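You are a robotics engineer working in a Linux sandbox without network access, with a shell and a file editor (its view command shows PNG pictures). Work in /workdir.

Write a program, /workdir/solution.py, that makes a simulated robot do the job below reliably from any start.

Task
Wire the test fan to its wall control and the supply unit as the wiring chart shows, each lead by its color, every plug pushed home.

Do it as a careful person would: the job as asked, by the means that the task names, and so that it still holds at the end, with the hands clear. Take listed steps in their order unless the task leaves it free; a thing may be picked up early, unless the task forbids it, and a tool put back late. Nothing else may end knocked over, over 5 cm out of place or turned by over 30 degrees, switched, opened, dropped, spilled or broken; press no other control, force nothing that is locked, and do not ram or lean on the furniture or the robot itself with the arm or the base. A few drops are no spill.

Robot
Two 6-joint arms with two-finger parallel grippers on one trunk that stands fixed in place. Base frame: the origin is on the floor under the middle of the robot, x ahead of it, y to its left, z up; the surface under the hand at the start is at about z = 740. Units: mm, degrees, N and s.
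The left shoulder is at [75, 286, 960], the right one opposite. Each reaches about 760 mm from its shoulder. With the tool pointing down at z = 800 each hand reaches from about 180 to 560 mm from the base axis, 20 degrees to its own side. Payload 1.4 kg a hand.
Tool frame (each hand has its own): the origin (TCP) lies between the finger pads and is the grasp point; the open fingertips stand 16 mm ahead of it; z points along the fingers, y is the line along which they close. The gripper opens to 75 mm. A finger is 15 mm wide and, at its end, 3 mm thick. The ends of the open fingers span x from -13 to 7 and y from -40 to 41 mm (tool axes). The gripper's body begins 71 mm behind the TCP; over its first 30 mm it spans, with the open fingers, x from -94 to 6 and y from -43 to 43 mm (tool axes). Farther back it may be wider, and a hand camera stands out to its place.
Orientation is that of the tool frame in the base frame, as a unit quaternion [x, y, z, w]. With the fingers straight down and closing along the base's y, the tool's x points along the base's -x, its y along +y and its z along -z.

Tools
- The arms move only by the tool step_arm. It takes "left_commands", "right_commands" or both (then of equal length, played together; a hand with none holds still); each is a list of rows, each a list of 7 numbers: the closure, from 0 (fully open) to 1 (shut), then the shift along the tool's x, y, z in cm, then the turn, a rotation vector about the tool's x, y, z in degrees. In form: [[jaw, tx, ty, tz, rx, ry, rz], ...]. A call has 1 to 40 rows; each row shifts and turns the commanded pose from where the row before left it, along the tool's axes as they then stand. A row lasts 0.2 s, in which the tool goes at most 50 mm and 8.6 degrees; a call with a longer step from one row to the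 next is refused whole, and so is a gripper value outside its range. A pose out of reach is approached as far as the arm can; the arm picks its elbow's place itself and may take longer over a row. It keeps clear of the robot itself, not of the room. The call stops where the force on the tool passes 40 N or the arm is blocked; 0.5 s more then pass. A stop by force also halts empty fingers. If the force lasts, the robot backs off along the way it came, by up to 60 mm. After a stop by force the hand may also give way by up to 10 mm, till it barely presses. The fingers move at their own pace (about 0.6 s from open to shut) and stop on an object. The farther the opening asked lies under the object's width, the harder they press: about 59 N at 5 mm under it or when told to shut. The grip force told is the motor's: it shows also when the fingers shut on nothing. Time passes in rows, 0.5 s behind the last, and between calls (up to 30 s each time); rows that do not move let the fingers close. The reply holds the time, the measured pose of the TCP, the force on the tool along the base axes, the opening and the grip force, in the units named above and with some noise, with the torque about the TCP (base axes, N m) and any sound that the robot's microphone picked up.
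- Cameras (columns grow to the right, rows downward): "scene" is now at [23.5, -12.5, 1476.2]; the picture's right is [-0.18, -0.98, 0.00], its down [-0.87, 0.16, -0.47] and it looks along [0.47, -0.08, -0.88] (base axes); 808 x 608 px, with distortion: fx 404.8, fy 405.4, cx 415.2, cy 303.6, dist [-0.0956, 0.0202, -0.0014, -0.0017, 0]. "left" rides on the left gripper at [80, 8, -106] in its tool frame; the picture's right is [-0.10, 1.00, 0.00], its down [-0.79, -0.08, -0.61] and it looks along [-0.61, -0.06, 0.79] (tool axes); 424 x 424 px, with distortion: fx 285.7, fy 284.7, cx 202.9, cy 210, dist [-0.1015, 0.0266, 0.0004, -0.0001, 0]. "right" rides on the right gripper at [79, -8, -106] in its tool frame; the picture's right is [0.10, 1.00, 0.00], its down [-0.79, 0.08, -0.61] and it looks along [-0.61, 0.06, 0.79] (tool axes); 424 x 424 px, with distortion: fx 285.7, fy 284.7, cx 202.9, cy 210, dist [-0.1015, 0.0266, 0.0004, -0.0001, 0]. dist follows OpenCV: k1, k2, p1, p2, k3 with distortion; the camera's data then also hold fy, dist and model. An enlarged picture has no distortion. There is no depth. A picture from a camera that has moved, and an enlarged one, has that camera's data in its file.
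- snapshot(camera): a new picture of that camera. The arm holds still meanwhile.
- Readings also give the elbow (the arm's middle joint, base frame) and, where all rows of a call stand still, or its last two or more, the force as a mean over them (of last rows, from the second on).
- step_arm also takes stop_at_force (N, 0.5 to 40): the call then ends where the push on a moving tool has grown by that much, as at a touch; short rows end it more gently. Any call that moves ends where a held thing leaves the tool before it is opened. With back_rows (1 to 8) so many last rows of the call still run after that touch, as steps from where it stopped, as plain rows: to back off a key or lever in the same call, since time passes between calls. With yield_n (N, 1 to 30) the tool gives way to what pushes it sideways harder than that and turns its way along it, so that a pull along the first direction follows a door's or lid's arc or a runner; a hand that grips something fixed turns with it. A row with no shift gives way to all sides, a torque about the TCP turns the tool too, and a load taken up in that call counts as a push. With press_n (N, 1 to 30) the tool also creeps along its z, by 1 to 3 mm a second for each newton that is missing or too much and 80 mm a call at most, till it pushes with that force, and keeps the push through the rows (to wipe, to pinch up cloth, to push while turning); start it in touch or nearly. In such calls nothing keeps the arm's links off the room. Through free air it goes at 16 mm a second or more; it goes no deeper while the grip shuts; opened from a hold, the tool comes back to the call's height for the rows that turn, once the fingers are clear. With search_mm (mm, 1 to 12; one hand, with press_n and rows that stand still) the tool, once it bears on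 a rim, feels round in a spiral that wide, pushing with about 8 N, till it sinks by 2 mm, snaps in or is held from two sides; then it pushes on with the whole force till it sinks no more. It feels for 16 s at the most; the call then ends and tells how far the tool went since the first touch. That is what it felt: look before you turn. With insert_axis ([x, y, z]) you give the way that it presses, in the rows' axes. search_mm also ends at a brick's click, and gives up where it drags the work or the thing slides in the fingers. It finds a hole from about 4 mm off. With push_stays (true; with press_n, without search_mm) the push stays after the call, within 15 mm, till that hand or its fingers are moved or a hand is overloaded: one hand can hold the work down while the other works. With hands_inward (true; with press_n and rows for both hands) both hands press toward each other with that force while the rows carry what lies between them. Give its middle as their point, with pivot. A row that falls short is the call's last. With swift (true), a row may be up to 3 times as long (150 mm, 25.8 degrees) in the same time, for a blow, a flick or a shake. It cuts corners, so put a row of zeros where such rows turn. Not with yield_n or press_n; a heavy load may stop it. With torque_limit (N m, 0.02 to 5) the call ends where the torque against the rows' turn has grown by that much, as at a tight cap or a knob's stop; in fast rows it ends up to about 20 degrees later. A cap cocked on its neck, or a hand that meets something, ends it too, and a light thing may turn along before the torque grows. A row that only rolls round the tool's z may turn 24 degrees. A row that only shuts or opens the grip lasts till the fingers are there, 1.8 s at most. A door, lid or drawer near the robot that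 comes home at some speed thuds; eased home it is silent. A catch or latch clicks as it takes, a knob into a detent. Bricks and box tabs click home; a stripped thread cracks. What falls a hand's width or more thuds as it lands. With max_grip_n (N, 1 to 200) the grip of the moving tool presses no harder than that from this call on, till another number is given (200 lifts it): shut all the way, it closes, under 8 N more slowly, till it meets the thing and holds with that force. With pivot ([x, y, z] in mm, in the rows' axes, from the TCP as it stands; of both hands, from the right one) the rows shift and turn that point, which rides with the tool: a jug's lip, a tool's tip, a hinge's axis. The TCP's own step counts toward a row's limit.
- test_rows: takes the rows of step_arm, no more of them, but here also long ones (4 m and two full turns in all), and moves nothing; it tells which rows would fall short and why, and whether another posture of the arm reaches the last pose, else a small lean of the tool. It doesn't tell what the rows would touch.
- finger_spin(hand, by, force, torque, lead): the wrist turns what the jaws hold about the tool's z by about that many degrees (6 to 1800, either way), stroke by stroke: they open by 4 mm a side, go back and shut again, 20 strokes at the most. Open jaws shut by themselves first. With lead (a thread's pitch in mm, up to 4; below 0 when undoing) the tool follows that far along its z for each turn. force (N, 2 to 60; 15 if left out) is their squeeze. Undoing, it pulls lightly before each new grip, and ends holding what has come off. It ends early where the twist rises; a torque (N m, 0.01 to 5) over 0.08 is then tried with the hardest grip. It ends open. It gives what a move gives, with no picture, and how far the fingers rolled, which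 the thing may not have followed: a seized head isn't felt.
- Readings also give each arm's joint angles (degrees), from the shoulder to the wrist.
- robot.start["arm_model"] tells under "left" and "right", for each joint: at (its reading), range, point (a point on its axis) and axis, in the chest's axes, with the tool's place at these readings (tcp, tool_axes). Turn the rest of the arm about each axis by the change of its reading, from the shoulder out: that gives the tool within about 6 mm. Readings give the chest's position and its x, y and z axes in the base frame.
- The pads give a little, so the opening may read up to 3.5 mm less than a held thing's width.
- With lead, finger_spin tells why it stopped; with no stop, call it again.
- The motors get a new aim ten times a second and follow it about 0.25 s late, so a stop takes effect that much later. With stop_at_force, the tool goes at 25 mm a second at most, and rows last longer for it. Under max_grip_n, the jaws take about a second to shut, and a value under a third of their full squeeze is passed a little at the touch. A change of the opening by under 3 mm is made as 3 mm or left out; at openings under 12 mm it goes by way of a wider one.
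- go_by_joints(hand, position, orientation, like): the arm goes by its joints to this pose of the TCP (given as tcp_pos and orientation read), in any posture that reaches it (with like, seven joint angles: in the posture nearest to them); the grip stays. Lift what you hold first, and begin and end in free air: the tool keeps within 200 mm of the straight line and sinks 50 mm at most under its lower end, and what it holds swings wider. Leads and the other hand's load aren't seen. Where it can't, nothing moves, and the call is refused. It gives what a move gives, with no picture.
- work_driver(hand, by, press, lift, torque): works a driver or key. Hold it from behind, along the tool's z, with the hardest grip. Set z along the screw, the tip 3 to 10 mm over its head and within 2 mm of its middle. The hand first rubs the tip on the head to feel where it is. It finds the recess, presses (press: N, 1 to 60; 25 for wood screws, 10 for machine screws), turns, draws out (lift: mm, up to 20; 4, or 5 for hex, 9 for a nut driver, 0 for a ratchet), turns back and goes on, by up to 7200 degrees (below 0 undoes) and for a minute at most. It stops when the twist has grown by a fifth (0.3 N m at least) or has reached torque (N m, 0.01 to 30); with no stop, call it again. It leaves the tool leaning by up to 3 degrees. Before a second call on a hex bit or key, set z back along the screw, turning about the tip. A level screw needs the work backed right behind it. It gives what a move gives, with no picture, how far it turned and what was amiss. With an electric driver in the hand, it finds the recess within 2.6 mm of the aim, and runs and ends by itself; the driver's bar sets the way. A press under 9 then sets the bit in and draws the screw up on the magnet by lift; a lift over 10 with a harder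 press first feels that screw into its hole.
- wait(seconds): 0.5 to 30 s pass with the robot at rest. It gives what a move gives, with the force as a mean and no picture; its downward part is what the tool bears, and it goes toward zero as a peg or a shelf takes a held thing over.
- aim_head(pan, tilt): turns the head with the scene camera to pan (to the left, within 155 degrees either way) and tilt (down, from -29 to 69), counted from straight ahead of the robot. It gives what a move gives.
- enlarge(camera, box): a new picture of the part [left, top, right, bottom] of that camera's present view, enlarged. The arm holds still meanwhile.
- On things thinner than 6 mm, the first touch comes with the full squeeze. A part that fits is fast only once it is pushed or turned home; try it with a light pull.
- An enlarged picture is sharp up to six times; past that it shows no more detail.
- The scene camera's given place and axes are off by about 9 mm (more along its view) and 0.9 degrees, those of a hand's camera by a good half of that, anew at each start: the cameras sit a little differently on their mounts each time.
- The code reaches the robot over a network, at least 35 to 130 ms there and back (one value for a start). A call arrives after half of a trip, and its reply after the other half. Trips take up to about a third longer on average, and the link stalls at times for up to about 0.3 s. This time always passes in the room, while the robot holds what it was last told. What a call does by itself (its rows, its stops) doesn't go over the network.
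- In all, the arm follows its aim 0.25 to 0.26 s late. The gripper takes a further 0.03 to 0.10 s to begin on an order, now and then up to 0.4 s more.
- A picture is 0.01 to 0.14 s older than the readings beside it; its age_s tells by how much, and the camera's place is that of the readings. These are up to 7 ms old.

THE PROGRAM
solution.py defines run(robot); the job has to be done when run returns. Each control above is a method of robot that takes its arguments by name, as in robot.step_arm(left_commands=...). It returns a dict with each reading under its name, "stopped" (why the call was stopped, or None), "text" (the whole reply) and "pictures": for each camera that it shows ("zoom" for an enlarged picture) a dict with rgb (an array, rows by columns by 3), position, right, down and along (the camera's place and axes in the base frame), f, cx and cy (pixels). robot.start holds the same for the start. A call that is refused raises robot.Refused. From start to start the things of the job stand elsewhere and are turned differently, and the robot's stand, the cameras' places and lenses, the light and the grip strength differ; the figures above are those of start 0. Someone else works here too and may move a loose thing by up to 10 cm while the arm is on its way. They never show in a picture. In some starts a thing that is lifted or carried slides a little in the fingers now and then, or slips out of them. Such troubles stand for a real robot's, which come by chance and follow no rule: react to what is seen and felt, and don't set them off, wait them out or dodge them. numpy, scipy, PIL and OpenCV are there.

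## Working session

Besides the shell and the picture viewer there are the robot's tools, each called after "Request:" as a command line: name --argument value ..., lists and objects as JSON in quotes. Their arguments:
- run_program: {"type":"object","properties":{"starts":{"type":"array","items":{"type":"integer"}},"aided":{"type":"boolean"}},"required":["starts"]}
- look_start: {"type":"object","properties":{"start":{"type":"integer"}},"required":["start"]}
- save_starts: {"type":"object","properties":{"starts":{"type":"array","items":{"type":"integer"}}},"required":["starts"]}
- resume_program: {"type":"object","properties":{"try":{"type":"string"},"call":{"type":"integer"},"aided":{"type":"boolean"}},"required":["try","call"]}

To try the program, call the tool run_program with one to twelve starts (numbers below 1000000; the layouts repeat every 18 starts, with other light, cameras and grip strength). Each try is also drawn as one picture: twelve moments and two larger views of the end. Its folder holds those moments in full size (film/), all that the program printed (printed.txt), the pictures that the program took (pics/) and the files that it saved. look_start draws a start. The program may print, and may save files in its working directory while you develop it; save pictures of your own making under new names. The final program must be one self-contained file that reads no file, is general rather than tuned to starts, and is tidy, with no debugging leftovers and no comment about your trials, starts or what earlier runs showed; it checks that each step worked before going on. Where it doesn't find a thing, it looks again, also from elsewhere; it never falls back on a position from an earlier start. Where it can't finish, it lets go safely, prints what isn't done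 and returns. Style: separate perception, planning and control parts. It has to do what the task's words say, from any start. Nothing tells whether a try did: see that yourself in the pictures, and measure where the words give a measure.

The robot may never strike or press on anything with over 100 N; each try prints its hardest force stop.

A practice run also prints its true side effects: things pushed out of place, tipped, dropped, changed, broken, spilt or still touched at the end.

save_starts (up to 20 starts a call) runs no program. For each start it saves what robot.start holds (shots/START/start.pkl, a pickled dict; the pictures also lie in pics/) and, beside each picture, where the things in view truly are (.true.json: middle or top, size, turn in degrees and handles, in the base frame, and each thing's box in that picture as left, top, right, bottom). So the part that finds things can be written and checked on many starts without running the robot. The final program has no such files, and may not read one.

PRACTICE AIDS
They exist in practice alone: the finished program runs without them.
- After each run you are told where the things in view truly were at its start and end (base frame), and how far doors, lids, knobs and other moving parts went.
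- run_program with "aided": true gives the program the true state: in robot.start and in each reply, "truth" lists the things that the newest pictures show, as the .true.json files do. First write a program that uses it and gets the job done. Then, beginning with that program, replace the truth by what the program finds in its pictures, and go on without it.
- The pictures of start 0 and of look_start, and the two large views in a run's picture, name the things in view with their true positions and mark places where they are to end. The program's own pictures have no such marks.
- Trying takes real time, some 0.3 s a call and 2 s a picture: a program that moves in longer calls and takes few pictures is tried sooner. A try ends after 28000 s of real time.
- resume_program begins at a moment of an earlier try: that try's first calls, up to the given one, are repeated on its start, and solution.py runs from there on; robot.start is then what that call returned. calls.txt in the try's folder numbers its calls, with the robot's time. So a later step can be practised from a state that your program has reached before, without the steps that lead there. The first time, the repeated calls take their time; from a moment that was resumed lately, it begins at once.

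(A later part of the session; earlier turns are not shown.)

```bash
cd /workdir && cat src/p1* src/p2* src/p3*
```

```text
"""Wire the test fan, its wall control and the supply unit as the wiring chart shows.

Parts: geometry, perception, planning, control, job. Units are mm, degrees, N and s.
A pose is a 4 x 4 matrix. The frames used besides the robot's base and tool frames:
  bench: origin on the bench top under the leftmost socket, x into the sockets, y left, z up;
  plug:  origin in the middle of the body's front face, x along the pin;
  heel:  the tool's axes, with the origin between the fingertips' rear corners.
"""
from collections import Counter
from contextlib import contextmanager, suppress
from dataclasses import dataclass
from functools import cached_property
from itertools import product

import cv2
import numpy as np
from scipy import ndimage, sparse
from scipy.sparse.csgraph import dijkstra
from scipy.spatial import cKDTree
from scipy.spatial.transform import Rotation

# ======================================================================================
# Geometry
# ======================================================================================

HANDS = ("left", "right")
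COLOURS = ("black", "blue", "red", "white", "green")
X, Y, Z = np.eye(3)

BENCH_TOP = 740.0
BENCH_FRONT, BENCH_LEFT, BENCH_RIGHT = -270.0, 200.0, -715.0
SOCKET_HEIGHT, RING_RADIUS = 44.0, 9.0
SOCKETS = np.array([[0, -y, SOCKET_HEIGHT] for y in (0, 40, 80, 170, 210, 250, 350, 390, 430, 470)])
UNIT_SOCKETS = ([0, 1, 2], [3, 4, 5], [6, 7, 8, 9])  # the supply unit, the wall control and the fan
WIRING = ("green", "white", "black", "black", "red", "blue", "blue", "white", "red", "green")
UNIT_HEIGHT, UNIT_DEPTH = 85.0, 60.0
# Centres and half sizes of the supply unit, the wall control, its knobs, the fan, its blades and its hub.
FIXTURES = np.array([[(30, -40, 42.5), (30, 64, 42.5)], [(30, -210, 42.5), (30, 64, 42.5)],
                     [(35, -210, 91), (14, 44, 6)], [(30, -410, 42.5), (30, 88, 42.5)],
                     [(30, -410, 97), (20, 95, 12)], [(30, -410, 106), (30, 30, 21)]])
CHART_SPACE, WALL_SPACE = [(250, -250, 140), (130, 450, 140)], [(0, -1020, 0), (2000, 300, 2000)]
ROBOT_PLATE = np.array([(0, 0, 912), (157, 393, 8)])  # in the base frame
LABEL_CENTRE, LABEL_SIZE = np.array([30.0, -40.0, UNIT_HEIGHT]), (100.0, 40.0)

PIN_LENGTH, PIN_RADIUS = 14.0, 1.5
BODY_LENGTH, BODY_RADIUS = 30.0, 6.0
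SLEEVE_LENGTH, SLEEVE_RADII = 11.0, (4.4, 2.8)
PLUG_TAIL = -X * (BODY_LENGTH + SLEEVE_LENGTH)
CORD_RADIUS, CORD_STEP = 2.0, 4.0
CORD_LENGTHS = {"black": 340, "blue": 340, "red": 420, "white": 520, "green": 600}
CORD_ARCH = (0, 30, 165, 230), (SOCKET_HEIGHT, 39, 9, CORD_RADIUS)  # a cord's heights, so far from a seated plug

HEEL = np.array([6.0, 0.0, 16.0])
FULL_OPENING = 75.0


def unit(vector):
    vector = np.asarray(vector, float)
    return vector / np.maximum(np.linalg.norm(vector, axis=-1, keepdims=True), 1e-12)


def length(vector):
    return np.linalg.norm(vector, axis=-1)


def pose_of(position, rotation):
    pose = np.eye(4)
    pose[:3, :3], pose[:3, 3] = rotation, position
    return pose


def shift(vector):
    return pose_of(vector, np.eye(3))


def turn(rotation_vector):
    """A turn about the origin; the vector's length is the angle."""
    return pose_of(0, cv2.Rodrigues(np.radians(np.asarray(rotation_vector, float)))[0])


def turn_of(pose):
    return Rotation.from_matrix(pose[:3, :3]).as_rotvec(degrees=True)


def inverse(pose):
    return pose_of(-pose[:3, :3].T @ pose[:3, 3], pose[:3, :3].T)


def moved(pose, points):
    return np.asarray(points, float) @ pose[:3, :3].T + pose[:3, 3]


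def nudge(change, pivot=(0, 0, 0)):
    """A turn by change[3:] about the pivot, followed by a shift by change[:3]."""
    pivot = np.asarray(pivot, float)
    return shift(pivot + change[:3]) @ turn(change[3:]) @ shift(-pivot)


def heading(vector):
    return np.degrees(np.arctan2(vector[..., 1], vector[..., 0]))


def wrapped(angle):
    return (angle + 180) % 360 - 180


def level_way(yaw):
    return np.stack([np.cos(np.radians(yaw)), np.sin(np.radians(yaw)), np.zeros(np.shape(yaw))], -1)


def level_pose(position, yaw):
    """The upright pose, or poses, at these positions and with these headings."""
    pose = np.zeros(np.shape(yaw) + (4, 4)) + np.eye(4)
    pose[..., :3, 0], pose[..., :3, 1], pose[..., :3, 3] = level_way(yaw), level_way(yaw + 90), position
    return pose


def over(value, limit=0.0):
    """By how much a value passes a limit."""
    return np.maximum(value - limit, 0)


def straight_path(start, end, step_mm, step_degrees, at_least=1):
    """Evenly spaced poses after start, up to and including end."""
    way, twist = end[:3, 3] - start[:3, 3], turn_of(inverse(start) @ end)
    count = int(np.ceil(max(at_least, length(way) / step_mm, length(twist) / step_degrees)))
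    return [shift(way * k / count) @ start @ turn(twist * k / count) for k in range(1, count + 1)]


# ======================================================================================
# Perception
# ======================================================================================

class View:
    """A picture, its lens and the camera's pose in the frame that the caller works in."""

    def __init__(self, picture, pose=None):
        self.rgb = np.asarray(picture["rgb"])
        self.log = np.log(self.rgb.astype(np.float32) + 12)
        self.size = np.array(self.rgb.shape[1::-1])
        self.focus = np.array([picture["f"], picture.get("fy", picture["f"])], float)
        self.centre = np.array([picture["cx"], picture["cy"]], float)
        self.distortion = np.array(picture.get("dist", np.zeros(5)), float)
        axes = np.column_stack([picture[name] for name in ("right", "down", "along")])
        self.given_pose = pose_of(picture["position"], Rotation.from_matrix(axes).as_matrix())
        self.pose = self.given_pose if pose is None else pose
        self.local_level = cv2.blur(self.rgb.mean(2, dtype=np.float32), (41, 41)) + 20
        self.vivids = {}

    def vivid(self, sigma):
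        """The smoothed logarithm of the picture, with its colours enhanced."""
        if sigma not in self.vivids:
            image = blurred(self.log, sigma)
            self.vivids[sigma] = image + 1.5 * (image - image.mean(2, keepdims=True))
        return self.vivids[sigma]

    def even(self, sigma):
        """The smoothed picture, divided by its local brightness."""
        return blurred(self.rgb.astype(np.float32), sigma) / self.local_level[..., None]

    def project(self, points):
        local = (np.asarray(points, float) - self.pose[:3, 3]) @ self.pose[:3, :3]
        depth = np.maximum(local[..., 2], 1.0)
        x, y = np.clip(local[..., 0] / depth, -3, 3), np.clip(local[..., 1] / depth, -3, 3)
        k1, k2, p1, p2, k3 = self.distortion
        r2 = x * x + y * y
        gain = 1 + r2 * (k1 + r2 * (k2 + r2 * k3))
        bent = [x * gain + 2 * p1 * x * y + p2 * (r2 + 2 * x * x),
                y * gain + p1 * (r2 + 2 * y * y) + 2 * p2 * x * y]
        return np.stack(bent, -1) * self.focus + self.centre

    def rays(self, pixels):
        flat = ((np.asarray(pixels, float) - self.centre) / self.focus).reshape(-1, 1, 2)
        flat = cv2.undistortPoints(flat, np.eye(3), self.distortion).reshape(-1, 2)
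        return unit(np.column_stack([flat, np.ones(len(flat))]) @ self.pose[:3, :3].T)

    def at_height(self, pixels, height):
        rays = self.rays(pixels)
        return self.pose[:3, 3] + rays * (height - self.pose[2, 3]) / np.minimum(rays[:, 2:], -0.05)

    def pixels_per_mm(self, point):
        return self.focus[0] / max(moved(inverse(self.pose), point)[2], 1.0)

    def contains(self, pixels, margin=3):
        return np.all((pixels >= margin) & (pixels <= self.size - 1 - margin), axis=-1)

    def beside(self, solids):
        """A mask that is 0 on the convex solids, each given by its corners, and 1 elsewhere."""
        free = np.ones(self.rgb.shape[:2], np.float32)
        for solid in solids:
            cv2.fillConvexPoly(free, cv2.convexHull(np.rint(self.project(solid)).astype(np.int32)), 0)
        return free

    def box_around(self, points):
        """The box to enlarge for these points: the picture's shape, six times at the most."""
        pixels = self.project(points)
        low, high = pixels.min(0), pixels.max(0)
        half = np.clip(np.max((high - low) / self.size), 1 / 6, 1) * self.size / 2
        middle = np.clip((low + high) / 2, half, self.size - half)
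        return [int(round(v)) for v in (*(middle - half), *(middle + half))]


def blurred(image, sigma):
    return cv2.GaussianBlur(image, (0, 0), sigma)


def sampled(image, pixels):
    """The image's values at sub-pixel places, given as an array of any shape."""
    flat = np.asarray(pixels, np.float32).reshape(-1, 2)
    padded = np.resize(flat, (len(flat) // 256 + 1, 256, 2))
    values = cv2.remap(image, padded, None, cv2.INTER_LINEAR, borderMode=cv2.BORDER_REPLICATE)
    return values.reshape((-1,) + image.shape[2:])[:len(flat)].reshape(np.shape(pixels)[:-1] + image.shape[2:])


def grid(*axes):
    """All combinations of the axes' values; the last dimension holds the coordinates."""
    return np.stack(np.meshgrid(*axes, indexing="ij"), -1).astype(float)


def box_corners(centre, half):
    return np.asarray(centre) + grid(*[(-1, 1)] * 3).reshape(-1, 3) * half


@dataclass
class Fit:
    """The result of fit_outline; found tells for each point whether an edge lies on it."""
    values: np.ndarray
    spread: np.ndarray
    used: np.ndarray
    found: np.ndarray

    @property
    def support(self):
        return self.found.sum() / max(self.used.sum(), 1)


def fit_outline(image, outline, values, prior, spread, reaches, faint):
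    """Move a model's outline onto the image's edges by robust least squares.

    outline(values) gives the pixels, their outward normals and which of them to use. An image
    of one channel must rise outward at the edges; in a colour image any change counts.
    """
    values, spread = np.array(values, float), np.asarray(spread, float)
    for reach in reaches:
        pixels, normals, used = outline(values)
        steps = np.arange(-reach - 1, reach + 1.01, 0.25)
        profile = sampled(image, pixels[:, None] + steps[:, None] * normals[:, None])
        slope, steps = (profile[:, 8:] - profile[:, :-8]) / 2, steps[4:-4]
        slope = length(slope) / np.sqrt(3) if slope.ndim == 3 else slope
        is_peak = np.zeros(slope.shape, bool)
        is_peak[:, 1:-1] = (slope[:, 1:-1] >= slope[:, :-2]) & (slope[:, 1:-1] > slope[:, 2:])
        merit = np.sqrt(np.maximum(slope, 0)) * is_peak * np.exp(-0.5 * (steps / reach) ** 2)
        best = merit.argmax(1)
        strength = (slope * is_peak)[np.arange(len(best)), best]
        trust = used * np.clip(strength / faint - 0.5, 0, 1)
        slopes = np.column_stack([np.sum((outline(values + step)[0] - pixels) * normals, 1) / 0.01
                                  for step in np.eye(len(values)) * 0.01])
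        change, tolerance = np.zeros(len(values)), 0.25 * reach
        for _ in range(5):
            miss = steps[best] - slopes @ change
            weight = trust / (tolerance ** 2 + miss ** 2) ** 2 * tolerance ** 2
            information = slopes.T @ (slopes * weight[:, None]) + np.diag(spread ** -2.0)
            change = np.linalg.solve(information, slopes.T @ (weight * steps[best]) + (prior - values) / spread ** 2)
        values += change
    found = (trust > 0.5) & (np.abs(miss) < 2 * tolerance)
    return Fit(values, np.sqrt(np.diag(np.linalg.inv(information))), used, found)


def image_normals(view, points, tangents, outward):
    """The pixels of points on a curve, and the curve's normals there in the picture."""
    pixels = view.project(points)
    along = unit(view.project(points + 0.05 * tangents) - pixels)
    normals = along[:, ::-1] * (1, -1)
    side = np.sum((view.project(points + 0.05 * outward) - pixels) * normals, 1)
    return pixels, normals * np.where(side < 0, -1, 1)[:, None]


# ---------------------------------------- sockets -------------------------------------

RING_WAYS = np.array([[0, np.cos(a), np.sin(a)] for a in np.radians(np.arange(0, 360, 10))])


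def search_rings(view, sockets, free, reach, changes):
    """The change of the bench's pose under which most ring edges show, by a coarse search."""
    pivot = SOCKETS[sockets].mean(0)
    ys = np.arange(SOCKETS[sockets, 1].min() - reach - 12, SOCKETS[sockets, 1].max() + reach + 13)
    zs = SOCKET_HEIGHT + np.arange(-reach - 12, reach + 13)
    face = grid([0], ys, zs)[0]
    grey = blurred(view.log.mean(2), max(0.6, 0.4 * view.pixels_per_mm(pivot)))
    offsets = grid(np.arange(-12, 13), np.arange(-12, 13))
    ring = unit(offsets) * np.exp(-0.5 * (length(offsets) - RING_RADIUS) ** 2)[..., None]
    ring = (ring / length(ring).sum()).astype(np.float32)
    best_score, best_change = -np.inf, None
    for change in changes:
        pixels = view.project(moved(nudge(change, pivot), face))
        slope = np.stack(np.gradient(blurred(sampled(grey, pixels), 0.7)), -1)
        slope *= (view.contains(pixels) * sampled(free, pixels) / (length(slope) + 0.025))[..., None]
        response = sum(cv2.filter2D(slope[..., k], -1, ring[..., k]) for k in range(2))
        response = blurred(cv2.dilate(np.maximum(response, 0) ** 2, np.ones((3, 3))), 1.0)
        starts = np.rint(SOCKETS[sockets, 1] - ys[0] - reach).astype(int)
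        total = sum(response[k:k + 2 * reach + 1, 12:-12] for k in starts)
        if total.max() > best_score:
            found = np.array([reach, *np.unravel_index(total.argmax(), total.shape)]) - reach
            best_score = total.max()
            best_change = change + np.r_[turn(change[3:])[:3, :3] @ found, 0, 0, 0]
    return best_change


def fit_rings(view, sockets, free, change, spread):
    """Refine a change of the bench's pose, about the sockets' middle, on the rings' edges."""
    pivot = SOCKETS[sockets].mean(0)
    outward = np.tile(RING_WAYS, (len(sockets), 1))
    rims = np.repeat(SOCKETS[sockets], len(RING_WAYS), 0) + RING_RADIUS * outward
    scale = view.pixels_per_mm(pivot)

    def outline(values):
        pose = nudge(values[:6], pivot)
        ways = outward @ pose[:3, :3].T
        points = moved(pose, rims) + values[6] * ways
        pixels, normals = image_normals(view, points, np.cross(pose[:3, 0], ways), ways)
        return pixels, normals, view.contains(pixels) & (sampled(free, pixels) > 0.99)

    reaches = [max(2.0, mm * scale) for mm in (3.5, 2.5, 1.8, 1.2, 0.8, 0.6, 0.6)]
    grey = blurred(view.log.mean(2), max(0.7, 0.3 * scale))
    return fit_outline(grey, outline, np.r_[change, 0], 0, np.r_[spread, 0.1], reaches, 0.02)


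def fitted_bench(sockets, fit):
    """The pose that turns coordinates of the assumed bench frame into those of the real one."""
    return inverse(nudge(fit.values[:6], SOCKETS[sockets].mean(0)))


def rings_seen(fit):
    """For each socket of a ring fit, the share of its rim that was found."""
    return fit.found.reshape(-1, len(RING_WAYS)).mean(1)
< truncated lines 336-375 >
...eep & (np.abs(side * wide - LABEL_SIZE[0] / 2 - 7) < 6) for side in (1, -1)]
        inside, *rims = [cv2.filter2D(yellow, -1, np.float32(part / part.sum())) for part in parts]
        scores.append(inside - (np.max(rims, 0) + np.mean(rims, 0)) / 2)
    best, guesses = np.max(scores, 0) * view.contains(pixels), []
    for _ in range(count):
        at = np.unravel_index(best.argmax(), best.shape)
        yaw = yaws[np.argmax([score[at] for score in scores])]
        yaw += 180 * (abs(wrapped(yaw - heading(places[at]))) > 90)
        guesses.append(level_pose(places[at], yaw) @ shift(-LABEL_CENTRE))
        best[length(places - places[at]) < 80] = 0
    return guesses


def confirm_bench(view):
    """The correction of a guessed bench frame, from a close view of its sockets; None if they don't show."""
    sockets, middle = np.arange(len(SOCKETS)), SOCKETS.mean(0)
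    sight, free = unit(middle - view.pose[:3, 3]), view.beside([])
    changes = [np.r_[moved(nudge(np.r_[sight * farther, 0, 0, yaw], LABEL_CENTRE), middle) - middle, 0, 0, yaw]
               for yaw in np.arange(-5, 5.1, 0.5) for farther in (-10, 0, 10)]
    fit = fit_rings(view, sockets, free, search_rings(view, sockets, free, 18, changes), [20, 20, 10, 0.7, 0.7, 5])
    return fitted_bench(sockets, fit) if np.sum(rings_seen(fit) > 0.7) >= 8 else None


# ---------------------------------------- fingers -------------------------------------

# Cross-sections of a finger in the heel frame: z, how far it reaches along -x, its thickness.
FINGER_SECTIONS = np.array([(0, 10.5, 2.9), (-13, 28, 5.1), (-27.5, 40, 7.55), (-45, 62, 14.8),
                            (-67, 75, 24), (-85, 75, 27)])


def fit_camera_mount(view, opening):
    """The hand camera's pose in the heel frame, from the fingers' outline; None if unsure."""
    nominal = view.pose
    corners = np.array([(0, 0.3, 0)] + [(0, thick, z) for z, _, thick in FINGER_SECTIONS[[0, 2, 4]]])
    shares = (np.linspace(0.3, 0.7, 8), np.linspace(0.1, 0.9, 16), np.linspace(0.08, 0.9, 24))
    points = np.concatenate([a + np.outer(s, b - a) for a, b, s in zip(corners, corners[1:], shares)])
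    tangents = np.repeat(unit(np.diff(corners, axis=0)), [len(s) for s in shares], 0)
    points, tangents, outward = (np.concatenate([a, a * (1, -1, 1)])
                                 for a in (points + Y * opening / 2, tangents, np.cross(X, tangents)))
    grey = blurred(view.log.mean(2), 1.0)
    offsets = grid(np.arange(-15, 16), np.arange(-15, 16), np.arange(-20, 21, 2)).reshape(-1, 3) @ nominal[:3, :3].T
    pixels = view.project(points[::2] - offsets[:, None])
    across = image_normals(view, points, tangents, outward)[1][::2] * 1.2 * view.pixels_per_mm(np.zeros(3))
    contrast = np.clip(sampled(grey, pixels + across) - sampled(grey, pixels - across), -0.3, 0.5)
    start = offsets[np.argmax((contrast * view.contains(pixels)).sum(1))]

    def outline(values):
        view.pose = nudge(values) @ nominal
        pixels, normals = image_normals(view, points, tangents, outward)
        return pixels, normals, view.contains(pixels)

    fit = fit_outline(view.even(1.0).mean(2), outline, np.r_[start, 0, 0, 0], 0,
                      [8, 8, 8, 0.5, 0.5, 0.8], [6, 4, 3, 2, 2], 0.03)
    return nudge(fit.values) @ nominal if fit.support > 0.7 else None


def beside_fingers(view, heel, opening, margin=0.7):
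    """A mask of a hand camera's picture that is 0 on the gripper and 1 elsewhere."""
    solids = [box_corners((-45, 0, -92), (45, 45, 10))]
    for side, pair in product((1, -1), zip(FINGER_SECTIONS, FINGER_SECTIONS[1:])):
        solids.append([(x, side * (opening / 2 + y), z + margin) for z, reach, thick in pair
                       for x in (0, -reach) for y in (-margin, thick + margin)])
    return view.beside(moved(heel, solid) for solid in solids)


# ---------------------------------------- plugs and cords -----------------------------

HUES = {"red": unit([2, -1, -1]), "green": unit([-1.3, 1.8, -0.5]), "blue": unit([-1, -0.15, 1.15])}


def ramp(values, low, high):
    return np.clip((values - low) / (high - low), 0, 1).astype(np.float32)


def bare_bench(view):
    """A mask that is 1 where the view shows the bench top, clear of the units."""
    columns, rows = (np.arange(2, size, 4) for size in view.size)
    ground, eye = view.at_height(grid(columns, rows), 0), view.pose[:3, 3]
    x, y, _ = ground.T
    bare = (x > BENCH_FRONT + 4) & (x < UNIT_DEPTH) & (y > BENCH_RIGHT + 4) & (y < BENCH_LEFT - 4)
    for centre, half in FIXTURES:
        low, high = ((centre + side * (half + 1.5) - eye) / (ground - eye + 1e-9) for side in (-1, 1))
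        bare &= np.maximum(np.minimum(low, high).max(1), 0) > np.maximum(low, high).min(1)
    return cv2.resize(np.float32(bare).reshape(len(columns), -1).T, tuple(view.size))


def disc(diameter):
    return cv2.getStructuringElement(cv2.MORPH_ELLIPSE, (int(diameter) // 2 * 2 + 1,) * 2)


def tints(rgb, on_bench, pixels_per_mm):
    """For each lead's colour, how much each pixel looks like it, judged against the grey bench."""
    smooth = blurred(rgb.astype(np.float32), max(0.6, 0.35 * pixels_per_mm))
    grey, chroma = np.log(smooth.mean(2) + 12), np.log(smooth + 12)
    ground = cv2.resize(grey, None, fx=0.8 / pixels_per_mm, fy=0.8 / pixels_per_mm, interpolation=cv2.INTER_AREA)
    ground = cv2.morphologyEx(cv2.morphologyEx(ground, cv2.MORPH_CLOSE, disc(21)), cv2.MORPH_OPEN, disc(21))
    light = grey - cv2.resize(ground, grey.shape[::-1])
    chroma -= chroma.mean(2, keepdims=True)
    chroma -= np.median(chroma[on_bench | ~on_bench.any()], 0)
    strength = length(chroma) + 1e-6
    result = {colour: ramp(strength, 0.17, 0.38) * ramp(chroma @ hue / strength, 0.7, 0.88)
              for colour, hue in HUES.items()}
    plain = ramp(strength, 0.34, 0.2)
    result["white"] = plain * ramp(light, 0.03, 0.2)
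    shadows = cv2.dilate(ramp(np.max(list(result.values()), 0), 0.6, 1), disc(7 * pixels_per_mm))
    dark = plain * ramp(light + 0.35 * shadows, -0.3, -0.7)
    result["black"] = cv2.morphologyEx(dark, cv2.MORPH_CLOSE, disc(4.5 * pixels_per_mm))  # across its gloss
    return result


def plug_scores(view, tint, middles, yaws):
    """How well level plugs with these body middles and headings cover the tinted pixels."""
    axes, sight = level_way(yaws), unit(middles - view.pose[:3, 3])
    across = np.cross(axes, sight)
    overhang = np.abs(np.sum(axes * sight, 1)) / length(across) * BODY_RADIUS

    def mean(alongs, acrosses, beyond=0.0):
        along, aside = grid(alongs, acrosses).reshape(-1, 2).T
        points = (middles[:, None] + (along + beyond * overhang[:, None])[..., None] * axes[:, None]
                  + aside[:, None] * unit(across)[:, None])
        return sampled(tint, view.project(points)).mean(1)

    half = BODY_LENGTH / 2
    stripes = [mean(np.linspace(2 - half, half - 2, 5), [aside]) for aside in (-3.6, 0, 3.6)]
    body = (np.mean(stripes, 0) + np.minimum(stripes[0], stripes[2])) / 2
    sleeve = mean((-half - 4, -half - 8, -half - 13, -half - 18), (-0.8, 0.8))
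    beside = mean(np.linspace(-half - 10, half, 5), (-8, 8))
    ahead = mean((half + 2, half + 5), (-4, 4), beyond=0.8)
    return 0.7 * body + 0.3 * sleeve - 0.45 * beside - 0.3 * ahead


def search_plug(view, tint, middle, reach, step, yaws):
    """The best level plug with its body's middle within reach of a place: (score, pose)."""
    span = np.arange(-reach, reach + 0.1, step)
    tries = grid(span, span, [0], yaws).reshape(-1, 4)
    scores = plug_scores(view, tint, middle + tries[:, :3], tries[:, 3])
    best = tries[scores.argmax()]
    return scores.max(), level_pose(middle + best[:3], best[3]) @ shift(X * BODY_LENGTH / 2)


def body_middle(plug):
    return moved(plug, -X * BODY_LENGTH / 2)


PLUG_FLANKS = np.array([(x, BODY_RADIUS) for x in np.linspace(1.5 - BODY_LENGTH, -1.5, 12)]
                       + [(-BODY_LENGTH - SLEEVE_LENGTH * s, np.interp(s, (0, 1), SLEEVE_RADII))
                          for s in (0.35, 0.6, 0.85)]
                       + [(x, PIN_RADIUS) for x in (3, 6, 9, 11.5)])
PLUG_PIVOT = -X * BODY_LENGTH * 0.75
PLUG_RIMS = np.array([(x, radius, np.radians(angle)) for x, radius, step
                      in ((0, BODY_RADIUS, 10), (-BODY_LENGTH, BODY_RADIUS, 10), (-BODY_LENGTH, SLEEVE_RADII[0], 15))
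                      for angle in np.arange(step / 2 - 180, 180, step)])


def plug_outline(view, plug):
    """The flanks and the rims of a plug: pixels, normals, whether they show."""
    eye = moved(inverse(plug), view.pose[:3, 3])
    near, distance = unit(eye * (0, 1, 1)), max(length(eye[1:]), 2 * BODY_RADIUS)
    flanks = [np.c_[PLUG_FLANKS, side * np.arccos(PLUG_FLANKS[:, 1] / distance)] for side in (1, -1)]
    xs, radii, angles = np.concatenate([*flanks, PLUG_RIMS]).T
    ways = np.outer(np.cos(angles), near) + np.outer(np.sin(angles), np.cross(X, near))
    points = np.outer(xs, X) + radii[:, None] * ways
    on_rim = np.arange(len(xs)) >= 2 * len(PLUG_FLANKS)
    end_in_view = np.where(xs == 0, eye[0] > 0, eye[0] < -BODY_LENGTH)
    rim_shows = np.where(radii == BODY_RADIUS,
                         (np.cos(angles) > BODY_RADIUS / distance) | (end_in_view & (np.abs(np.sin(angles)) > 0.65)),
                         (eye[0] < -2 * distance) & (np.cos(angles) > -0.4))
    to_body = (np.clip(xs, -BODY_LENGTH, 0) - xs) / (eye[0] - xs + 1e-9)
    behind_body = (to_body > 0) & (length((points + to_body[:, None] * (eye - points))[:, 1:]) < BODY_RADIUS + 0.5)
    tangents = np.where(on_rim[:, None], np.cross(X, ways), X)
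    pixels, normals = image_normals(view, moved(plug, points), tangents @ plug[:3, :3].T, ways @ plug[:3, :3].T)
    return pixels, normals, np.where(on_rim, rim_shows, ~behind_body) & view.contains(pixels)


def changed_plug(plug, change):
    """A plug's pose after a change of its x, y, z, pitch and yaw."""
    return plug @ nudge(np.r_[change[:3], 0, change[3:]], PLUG_PIVOT)


def fit_plug(view, free, plug, spread, start):
    """Refine a change of a plug's pose on its outline; spread is that of x, y, z, pitch and yaw in its frame."""
    scale = view.pixels_per_mm(plug[:3, 3])

    def outline(values):
        pixels, normals, shows = plug_outline(view, changed_plug(plug, values))
        return pixels, normals, shows & (sampled(free, pixels) > 0.99)

    return fit_outline(view.even(max(0.7, 0.18 * scale)), outline, start, 0, spread,
                       [max(2.0, mm * scale) for mm in (0.5, 0.4, 0.4)], 0.015)


def plug_solid(plug, margin=0.5):
    """Points whose hull covers a plug's body and sleeve."""
    rings = ((0, BODY_RADIUS), (-BODY_LENGTH, BODY_RADIUS), (-BODY_LENGTH - SLEEVE_LENGTH, SLEEVE_RADII[1]))
    return moved(plug, np.concatenate([X * x + RING_WAYS * (radius + margin) for x, radius in rings]))


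def edge_scores(view, free, plug, changes, width=2.5):
    """How well the picture's edges follow a plug's outline after each of these changes, which differ little."""
    mean = changes.mean(0)
    pixels, normals, shows = plug_outline(view, changed_plug(plug, mean))
    slopes = np.array([plug_outline(view, changed_plug(plug, mean + step))[0] - pixels for step in np.eye(5)])
    places = (pixels[shows] + np.tensordot(changes - mean, slopes[:, shows], 1)).astype(np.float32)
    image = view.vivid(width / 2)
    across, along = (length(sampled(image, places + way) - sampled(image, places - way))
                     for way in (width * normals[shows], width * normals[shows, ::-1] * (1, -1)))
    return np.sum(((across - along) / (across + along + 0.1) - 0.15) * sampled(free, places), 1)


def locate_plug(looks, expected, spread):
    """Search, from coarse to fine, for a plug's outline within a spread of its expected pose: (pose, support).

    The looks are views from one place, each with its mask.
    """
    sight = unit(PLUG_PIVOT - moved(inverse(expected), looks[0][0].pose[:3, 3]))
    ways = np.eye(5)
    ways[0, :3], ways[2, :3] = sight, unit(np.cross(sight, Y))
    spans, change = 2 * length(ways * spread), np.zeros(5)
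    for steps, width in (((8, 0.7, 0.7, 2, 3), 4), ((2.5, 0.3, 0.3, 0.7, 1), 2.5)):
        changes = change + grid(*(np.arange(-(span // step), span // step + 1) * step
                                  for span, step in zip(spans, steps))).reshape(-1, 5) @ ways
        scores = sum(edge_scores(*look, expected, changes, width) for look in looks) - 0.5 * length(changes / spread) ** 2
        spans, change = np.minimum(spans, steps), changes[scores.argmax()]
    fits = [fit_plug(*look, expected, spread, change) for look in looks]
    change = np.average([fit.values for fit in fits], 0, [fit.support ** 2 + 1e-6 for fit in fits])
    return changed_plug(expected, change), fits[-1].support


def at_height(plug, eye, height):
    """The shift along the line of sight from an eye that brings a plug's middle to a height."""
    sight = body_middle(plug) - eye
    return sight * (height - body_middle(plug)[2]) / sight[2]


def sight_plug(view, free, colour, expected, reach, swing):
    """A lying plug near its expected pose, as a hand camera sees it; None if it isn't there."""
    middle = body_middle(expected)
    tint = tints(view.rgb, (free * bare_bench(view)) > 0.5, view.pixels_per_mm(middle))[colour] * free
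    yaws = heading(expected[:3, 0]) + np.arange(-swing, swing + 1, 4)
    score, rough = search_plug(view, tint, middle, reach, 2.0, yaws)
    plug, support = locate_plug([(view, free)], rough, (7, 1.5, 2, 2.5, 4))
    if support < 0.3 or score + support < 0.85:
        return None
    middle = body_middle(plug) + at_height(plug, view.pose[:3, 3], middle[2])
    return level_pose(middle, heading(plug[:3, 0])) @ shift(X * BODY_LENGTH / 2)


def fit_plug_in_hand(looks, expected, spread):
    """The plug between the fingers, from looks in the heel frame; None if unsure.

    The camera looks almost along the plug. Its distance is judged from its size and, where
    that agrees, more exactly from its expected height over the fingertips.
    """
    plug, support = locate_plug(looks, expected, spread)
    slide = at_height(inverse(expected) @ plug, moved(inverse(expected), looks[0][0].pose[:3, 3]), 0)
    slide *= 0.8 / (1 + (length(slide) / 10) ** 4)
    return shift(expected[:3, :3] @ slide) @ plug if support > 0.33 else None


def socket_gap(view, socket):
    """By how much the plug in a socket stands out of it; None if there is no plug."""
    gap, aside, pitch, yaw = grid(np.arange(-2, 12.1, 0.5), (-0.6, 0, 0.6), np.arange(-9, 4, 3),
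                                  np.arange(-6, 7, 1.5)).reshape(-1, 4).T
    lever = np.radians(gap - PLUG_PIVOT[0])
    changes = np.column_stack([-gap, aside - lever * yaw, lever * pitch, pitch, yaw])
    scores = edge_scores(view, view.beside([]), shift(SOCKETS[socket]), changes, 1.6)
    scores -= 2 * (pitch ** 2 + yaw ** 2) / (4 + over(gap)) ** 2
    return gap[scores.argmax()] if scores.max() > 8 else None
```

```bash
cd /workdir && tail -n +196 src/p2* ; head -50 src/p3*; echo ......; cat src/p4*
```

```text
    return fit_outline(grey, outline, np.r_[change, 0], 0, np.r_[spread, 0.1], reaches, 0.02)


def fitted_bench(sockets, fit):
    """The pose that turns coordinates of the assumed bench frame into those of the real one."""
    return inverse(nudge(fit.values[:6], SOCKETS[sockets].mean(0)))


def rings_seen(fit):
    """For each socket of a ring fit, the share of its rim that was found."""
    return fit.found.reshape(-1, len(RING_WAYS)).mean(1)


def sockets_around(socket):
    return np.flatnonzero(length(SOCKETS - SOCKETS[socket]) < 105)


def find_sockets(view, free, reach):
    """From a whole picture of a hand camera, the correction of its pose; None if unsure."""
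    sockets = np.flatnonzero(view.contains(view.project(SOCKETS), -25))
    if len(sockets) < 2:
        return None
    changes = grid(np.linspace(-0.5, 0.5, 7) * reach, [0], [0], np.linspace(-0.15, 0.15, 7) * reach, [0],
                   np.linspace(-0.1, 0.1, 3) * reach).reshape(-1, 6)
    spread = np.repeat((0.5, 0.15), 3) * reach
    fit = fit_rings(view, sockets, free, search_rings(view, sockets, free, reach, changes), spread)
    return fitted_bench(sockets, fit) if np.sum(rings_seen(fit) > 0.4) >= 2 and fit.support > 0.5 else None


def track_sockets(view, free, sockets):
    """The small correction of a hand camera's pose that these sockets' rings ask for; None if unsure."""
    start = search_rings(view, sockets, free, 9, np.outer((0, -3, 3), np.eye(6)[0]))
    fit = fit_rings(view, sockets, free, start, [2, 4, 4, 0.5, 0.3, 0.3])
    return fitted_bench(sockets, fit) if rings_seen(fit).sum() > 0.7 and fit.support > 0.5 else None


def guess_benches(view, count=3):
    """Likely poses of the bench in the base frame, from the supply unit's yellow label."""
    cell = 4.0
    places = grid(np.arange(0, 1100, cell), np.arange(-800, 800, cell), [BENCH_TOP + UNIT_HEIGHT])[:, :, 0]
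    pixels = view.project(places)
    red, green, blue = np.moveaxis(sampled(blurred(view.log, 1.0), pixels), -1, 0)
    yellow = np.minimum(red, green) - blue
    offsets = grid(np.arange(-18, 19), np.arange(-18, 19), [0])[:, :, 0] * cell
    yaws, scores = np.arange(-90, 90, 3), []
    for yaw in yaws:
        deep, wide, _ = np.moveaxis(moved(turn(-Z * yaw), offsets), -1, 0)
        in_deep, in_wide = np.abs(deep) < LABEL_SIZE[1] / 2, np.abs(wide) < LABEL_SIZE[0] / 2
        parts = [in_deep & in_wide]
        parts += [in_wide & (np.abs(side * deep - LABEL_SIZE[1] / 2 - 6) < 5) for side in (1, -1)]
        parts += [in_deep & (np.abs(side * wide - LABEL_SIZE[0] / 2 - 7) < 6) for side in (1, -1)]
        inside, *rims = [cv2.filter2D(yellow, -1, np.float32(part / part.sum())) for part in parts]
        scores.append(inside - (np.max(rims, 0) + np.mean(rims, 0)) / 2)
......
MAP_SCALE = 1.5  # pixels a millimetre


def top_view(views):
    """One view straight down on the bench, put together from views taken from one place."""
    eye = views[0].pose[:3, 3]
    places = grid(np.arange(UNIT_DEPTH + 40, BENCH_FRONT - 30, -1 / MAP_SCALE),
                  np.arange(BENCH_LEFT + 30, BENCH_RIGHT - 10, -1 / MAP_SCALE), [0])[:, :, 0]
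    total, weights = 0, 1e-6
    for view in views:
        pixels = view.project(places)
        weight = np.clip(np.minimum(pixels, view.size - 1 - pixels).min(-1, keepdims=True), 0, 60)
        total, weights = total + weight * sampled(view.rgb, pixels), weights + weight
    cy, cx, _ = (places[0, 0] - eye) * MAP_SCALE
    return View(dict(rgb=np.uint8(np.rint(total / weights)), f=MAP_SCALE * eye[2], cx=cx, cy=cy,
                     position=eye, right=-Y, down=-X, along=-Z))


@dataclass
class Lead:
    """A lead as it lies: its cord, and at each end the plug (None if unseen) or the socket it sits in."""
    colour: str
    cord: np.ndarray
    plugs: tuple = (None, None)
    sockets: tuple = (None, None)

    @property
    def loose(self):
        return [end for end in (0, 1) if self.sockets[end] is None]

    @property
    def marks(self):
        """Points all over what of it lies on the bench."""
        body = grid(np.arange(-1, -BODY_LENGTH, -CORD_STEP), (-3.5, 3.5), [0]).reshape(-1, 3)
        return np.concatenate([self.cord] + [moved(plug, body) for plug in self.plugs if plug is not None])


def arc_lengths(path):
    return np.r_[0, np.cumsum(length(np.diff(path, axis=0)))]


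def evened(path):
    """A smooth path along a ragged one, with its points CORD_STEP apart."""
    path = ndimage.gaussian_filter1d(path, 3, axis=0, mode="nearest")
    arcs = arc_lengths(path)
    return np.column_stack([np.interp(np.arange(0, arcs[-1] + 1e-6, CORD_STEP), arcs, axis) for axis in path.T])


class LeadFinder:
    """Finds the plugs and the cord of one lead in a top view, by the lead's tint.

    Where the bench doesn't show, the cord may go on unseen.
    """
    CELL = 2.0

    def __init__(self, view, colour, tint, bench_shows):
        self.view, self.colour, self.tint = view, colour, tint
        pixels = grid(*(np.arange(0, size, self.CELL * MAP_SCALE) for size in view.size))
        self.places = view.at_height(pixels, CORD_RADIUS)
        self.cover = sampled(blurred(tint, 1.2 * MAP_SCALE), pixels).ravel()
        toll = 0.08 - 0.06 * self.cover + ramp(self.cover, 0.4, 0.15) * (0.25 + 0.75 * sampled(bench_shows, pixels).ravel())
        cells = np.arange(len(toll)).reshape(pixels.shape[:2])
        pairs = [(cells[1:], cells[:-1]), (cells[:, 1:], cells[:, :-1]),
                 (cells[1:, 1:], cells[:-1, :-1]), (cells[1:, :-1], cells[:-1, 1:])]
        first, second = (np.concatenate([part.ravel() for part in side]) for side in zip(*pairs))
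        weights = (toll[first] + toll[second]) / 2 * length(self.places[first] - self.places[second])
        self.graph = sparse.csr_matrix((weights, (first, second)), shape=(len(toll),) * 2)

    def cell(self, place):
        return length(self.places - place).argmin()

    @cached_property
    def plugs(self):
        """(worth, cell of the tail, pose) of what has a plug's tint and outline, each way round."""
        view, thickness, plugs = self.view, blurred(self.tint, 4 * MAP_SCALE), []
        changes = grid(np.arange(-9, 9.1), np.arange(-4.5, 4.6, 0.75), [0], [0], np.arange(-9, 10, 3)).reshape(-1, 5)
        everywhere = view.beside([])
        while len(plugs) < 40 and thickness.max() > 0.3:
            pixel = cv2.minMaxLoc(thickness)[3]
            cv2.circle(thickness, pixel, int(16 * MAP_SCALE), 0, -1)
            middle = view.at_height(pixel, BODY_RADIUS)[0]
            _, rough = search_plug(view, self.tint, middle, 10, 2.5, np.arange(0, 360, 10))
            for flip in (0, 180):
                yaws = heading(rough[:3, 0]) + flip + np.arange(-8, 9, 4)
                score, plug = search_plug(view, self.tint, body_middle(rough), 4, 1, yaws)
                edges = edge_scores(view, everywhere, plug, changes, 1.5)
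                plugs.append((200 * score + 6 * edges.max() - 160, changed_plug(plug, changes[edges.argmax()])))
        return [(worth, self.cell(moved(plug, PLUG_TAIL)), plug) for worth, plug in plugs if worth > 0]

    def follow(self, first, last=None):
        """Follow the cord from a cell to another or else to its far end: (worth, cord, the plug there)."""
        tolls, before = dijkstra(self.graph, directed=False, indices=first, return_predecessors=True)
        before[first] = first
        worth, cell, plug = self.far_end(tolls, before) if last is None else (0, last, None)
        cells = [cell]
        while cells[-1] != first:
            cells.append(before[cells[-1]])
        return worth, evened(self.places[cells[::-1]]), plug

    def far_end(self, tolls, before):
        """Of all ways from one cell, the end of that which is most like the whole cord: (worth, cell, plug)."""
        arcs, jump = length(self.places - self.places[before]), before
        for doubling in range(11):
            arcs, jump = arcs + arcs[jump], jump[jump]
            if doubling == 2:
                ways = unit(self.places - self.places[jump])
        worths = np.minimum(arcs, 2 * CORD_LENGTHS[self.colour] + 30 - arcs) - 3 * tolls
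        ends = [(worths[cell] + worth, cell, plug) for worth, cell, plug in self.plugs
                if ways[cell] @ plug[:3, 0] > 0.3 and arcs[cell] > 60]
        return max(ends + [(worths.max(), worths.argmax(), None)], key=lambda end: end[0])

    def shows(self, cord):
        return len(cord) > 25 and sampled(self.tint, self.view.project(cord)).mean() > 0.3

    def raised(self, cord, seated_ends):
        """The cord as it truly runs: from a socket it comes down to the bench in a long arch."""
        arcs, eye = arc_lengths(cord), self.view.pose[:3, 3]
        heights = np.interp(np.min([arcs, arcs[-1] - arcs][:seated_ends], 0), *CORD_ARCH)
        return eye + (cord - eye) * ((eye[2] - heights) / (eye[2] - CORD_RADIUS))[:, None]

    def find(self, sockets):
        """The lead, which sits in these sockets; None if it doesn't show."""
        tails = [self.cell(self.view.at_height(self.view.project(SOCKETS[socket] + PLUG_TAIL), CORD_RADIUS))
                 for socket in sockets]
        if tails:
            _, cord, plug = self.follow(*tails)
            lead = Lead(self.colour, self.raised(cord, len(sockets)), (None, plug), (*sockets, None)[:2])
            return lead if self.shows(cord) else None
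        seeds = [cell for _, cell, _ in sorted(self.plugs, key=lambda plug: -plug[0])[:3]] or [self.cover.argmax()]
        _, cord, _ = max(map(self.follow, seeds), key=lambda way: way[0])
        _, cord, first = self.follow(self.cell(cord[-1]))
        _, cord, last = self.follow(self.cell(cord[-1]))
        return Lead(self.colour, cord, (first, last)) if self.shows(cord) else None


def find_leads(view, unhidden, filled):
    """The leads in a top view; filled gives the colour in each socket that holds a plug."""
    bare = bare_bench(view) * unhidden * view.rgb.any(2)
    shades, leads = tints(view.rgb, bare > 0.5, MAP_SCALE), []
    for colour in COLOURS:
        others = np.max([shades[other] for other in COLOURS if other != colour], 0)
        finder = LeadFinder(view, colour, shades[colour] * bare, bare * (1 - others))
        leads.append(finder.find([socket for socket in filled if filled[socket] == colour]))
    return [lead for lead in leads if lead is not None]


def sight_leads(view, free, leads, colour, spot, reach):
    """By what way the leads around a spot lie off their mapped places, as a hand camera sees them.

    None if the lead of this colour isn't there.
    """
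    shades = tints(view.rgb, (free * bare_bench(view)) > 0.5, view.pixels_per_mm(spot))
    span = np.linspace(-reach, reach, 41)
    ways, covers = grid(span, span, [0]).reshape(-1, 3), {}
    for lead in leads:
        weights = np.exp(-0.5 * (length(lead.marks - spot) / (reach + 5)) ** 2)
        pixels = view.project(lead.marks + ways[:, None])
        shows = view.contains(pixels) * sampled(free, pixels)
        shade = blurred(shades[lead.colour], 1.2 * view.pixels_per_mm(spot))
        covers[lead.colour] = (shows * (sampled(shade, pixels) - 0.3)) @ weights * CORD_STEP / (2.5 * (reach + 5))
    best = np.argmax(covers[colour] + sum(covers.values()) - 0.2 * (length(ways) / reach) ** 2)
    return ways[best] if covers[colour][best] > 0.05 else None
```

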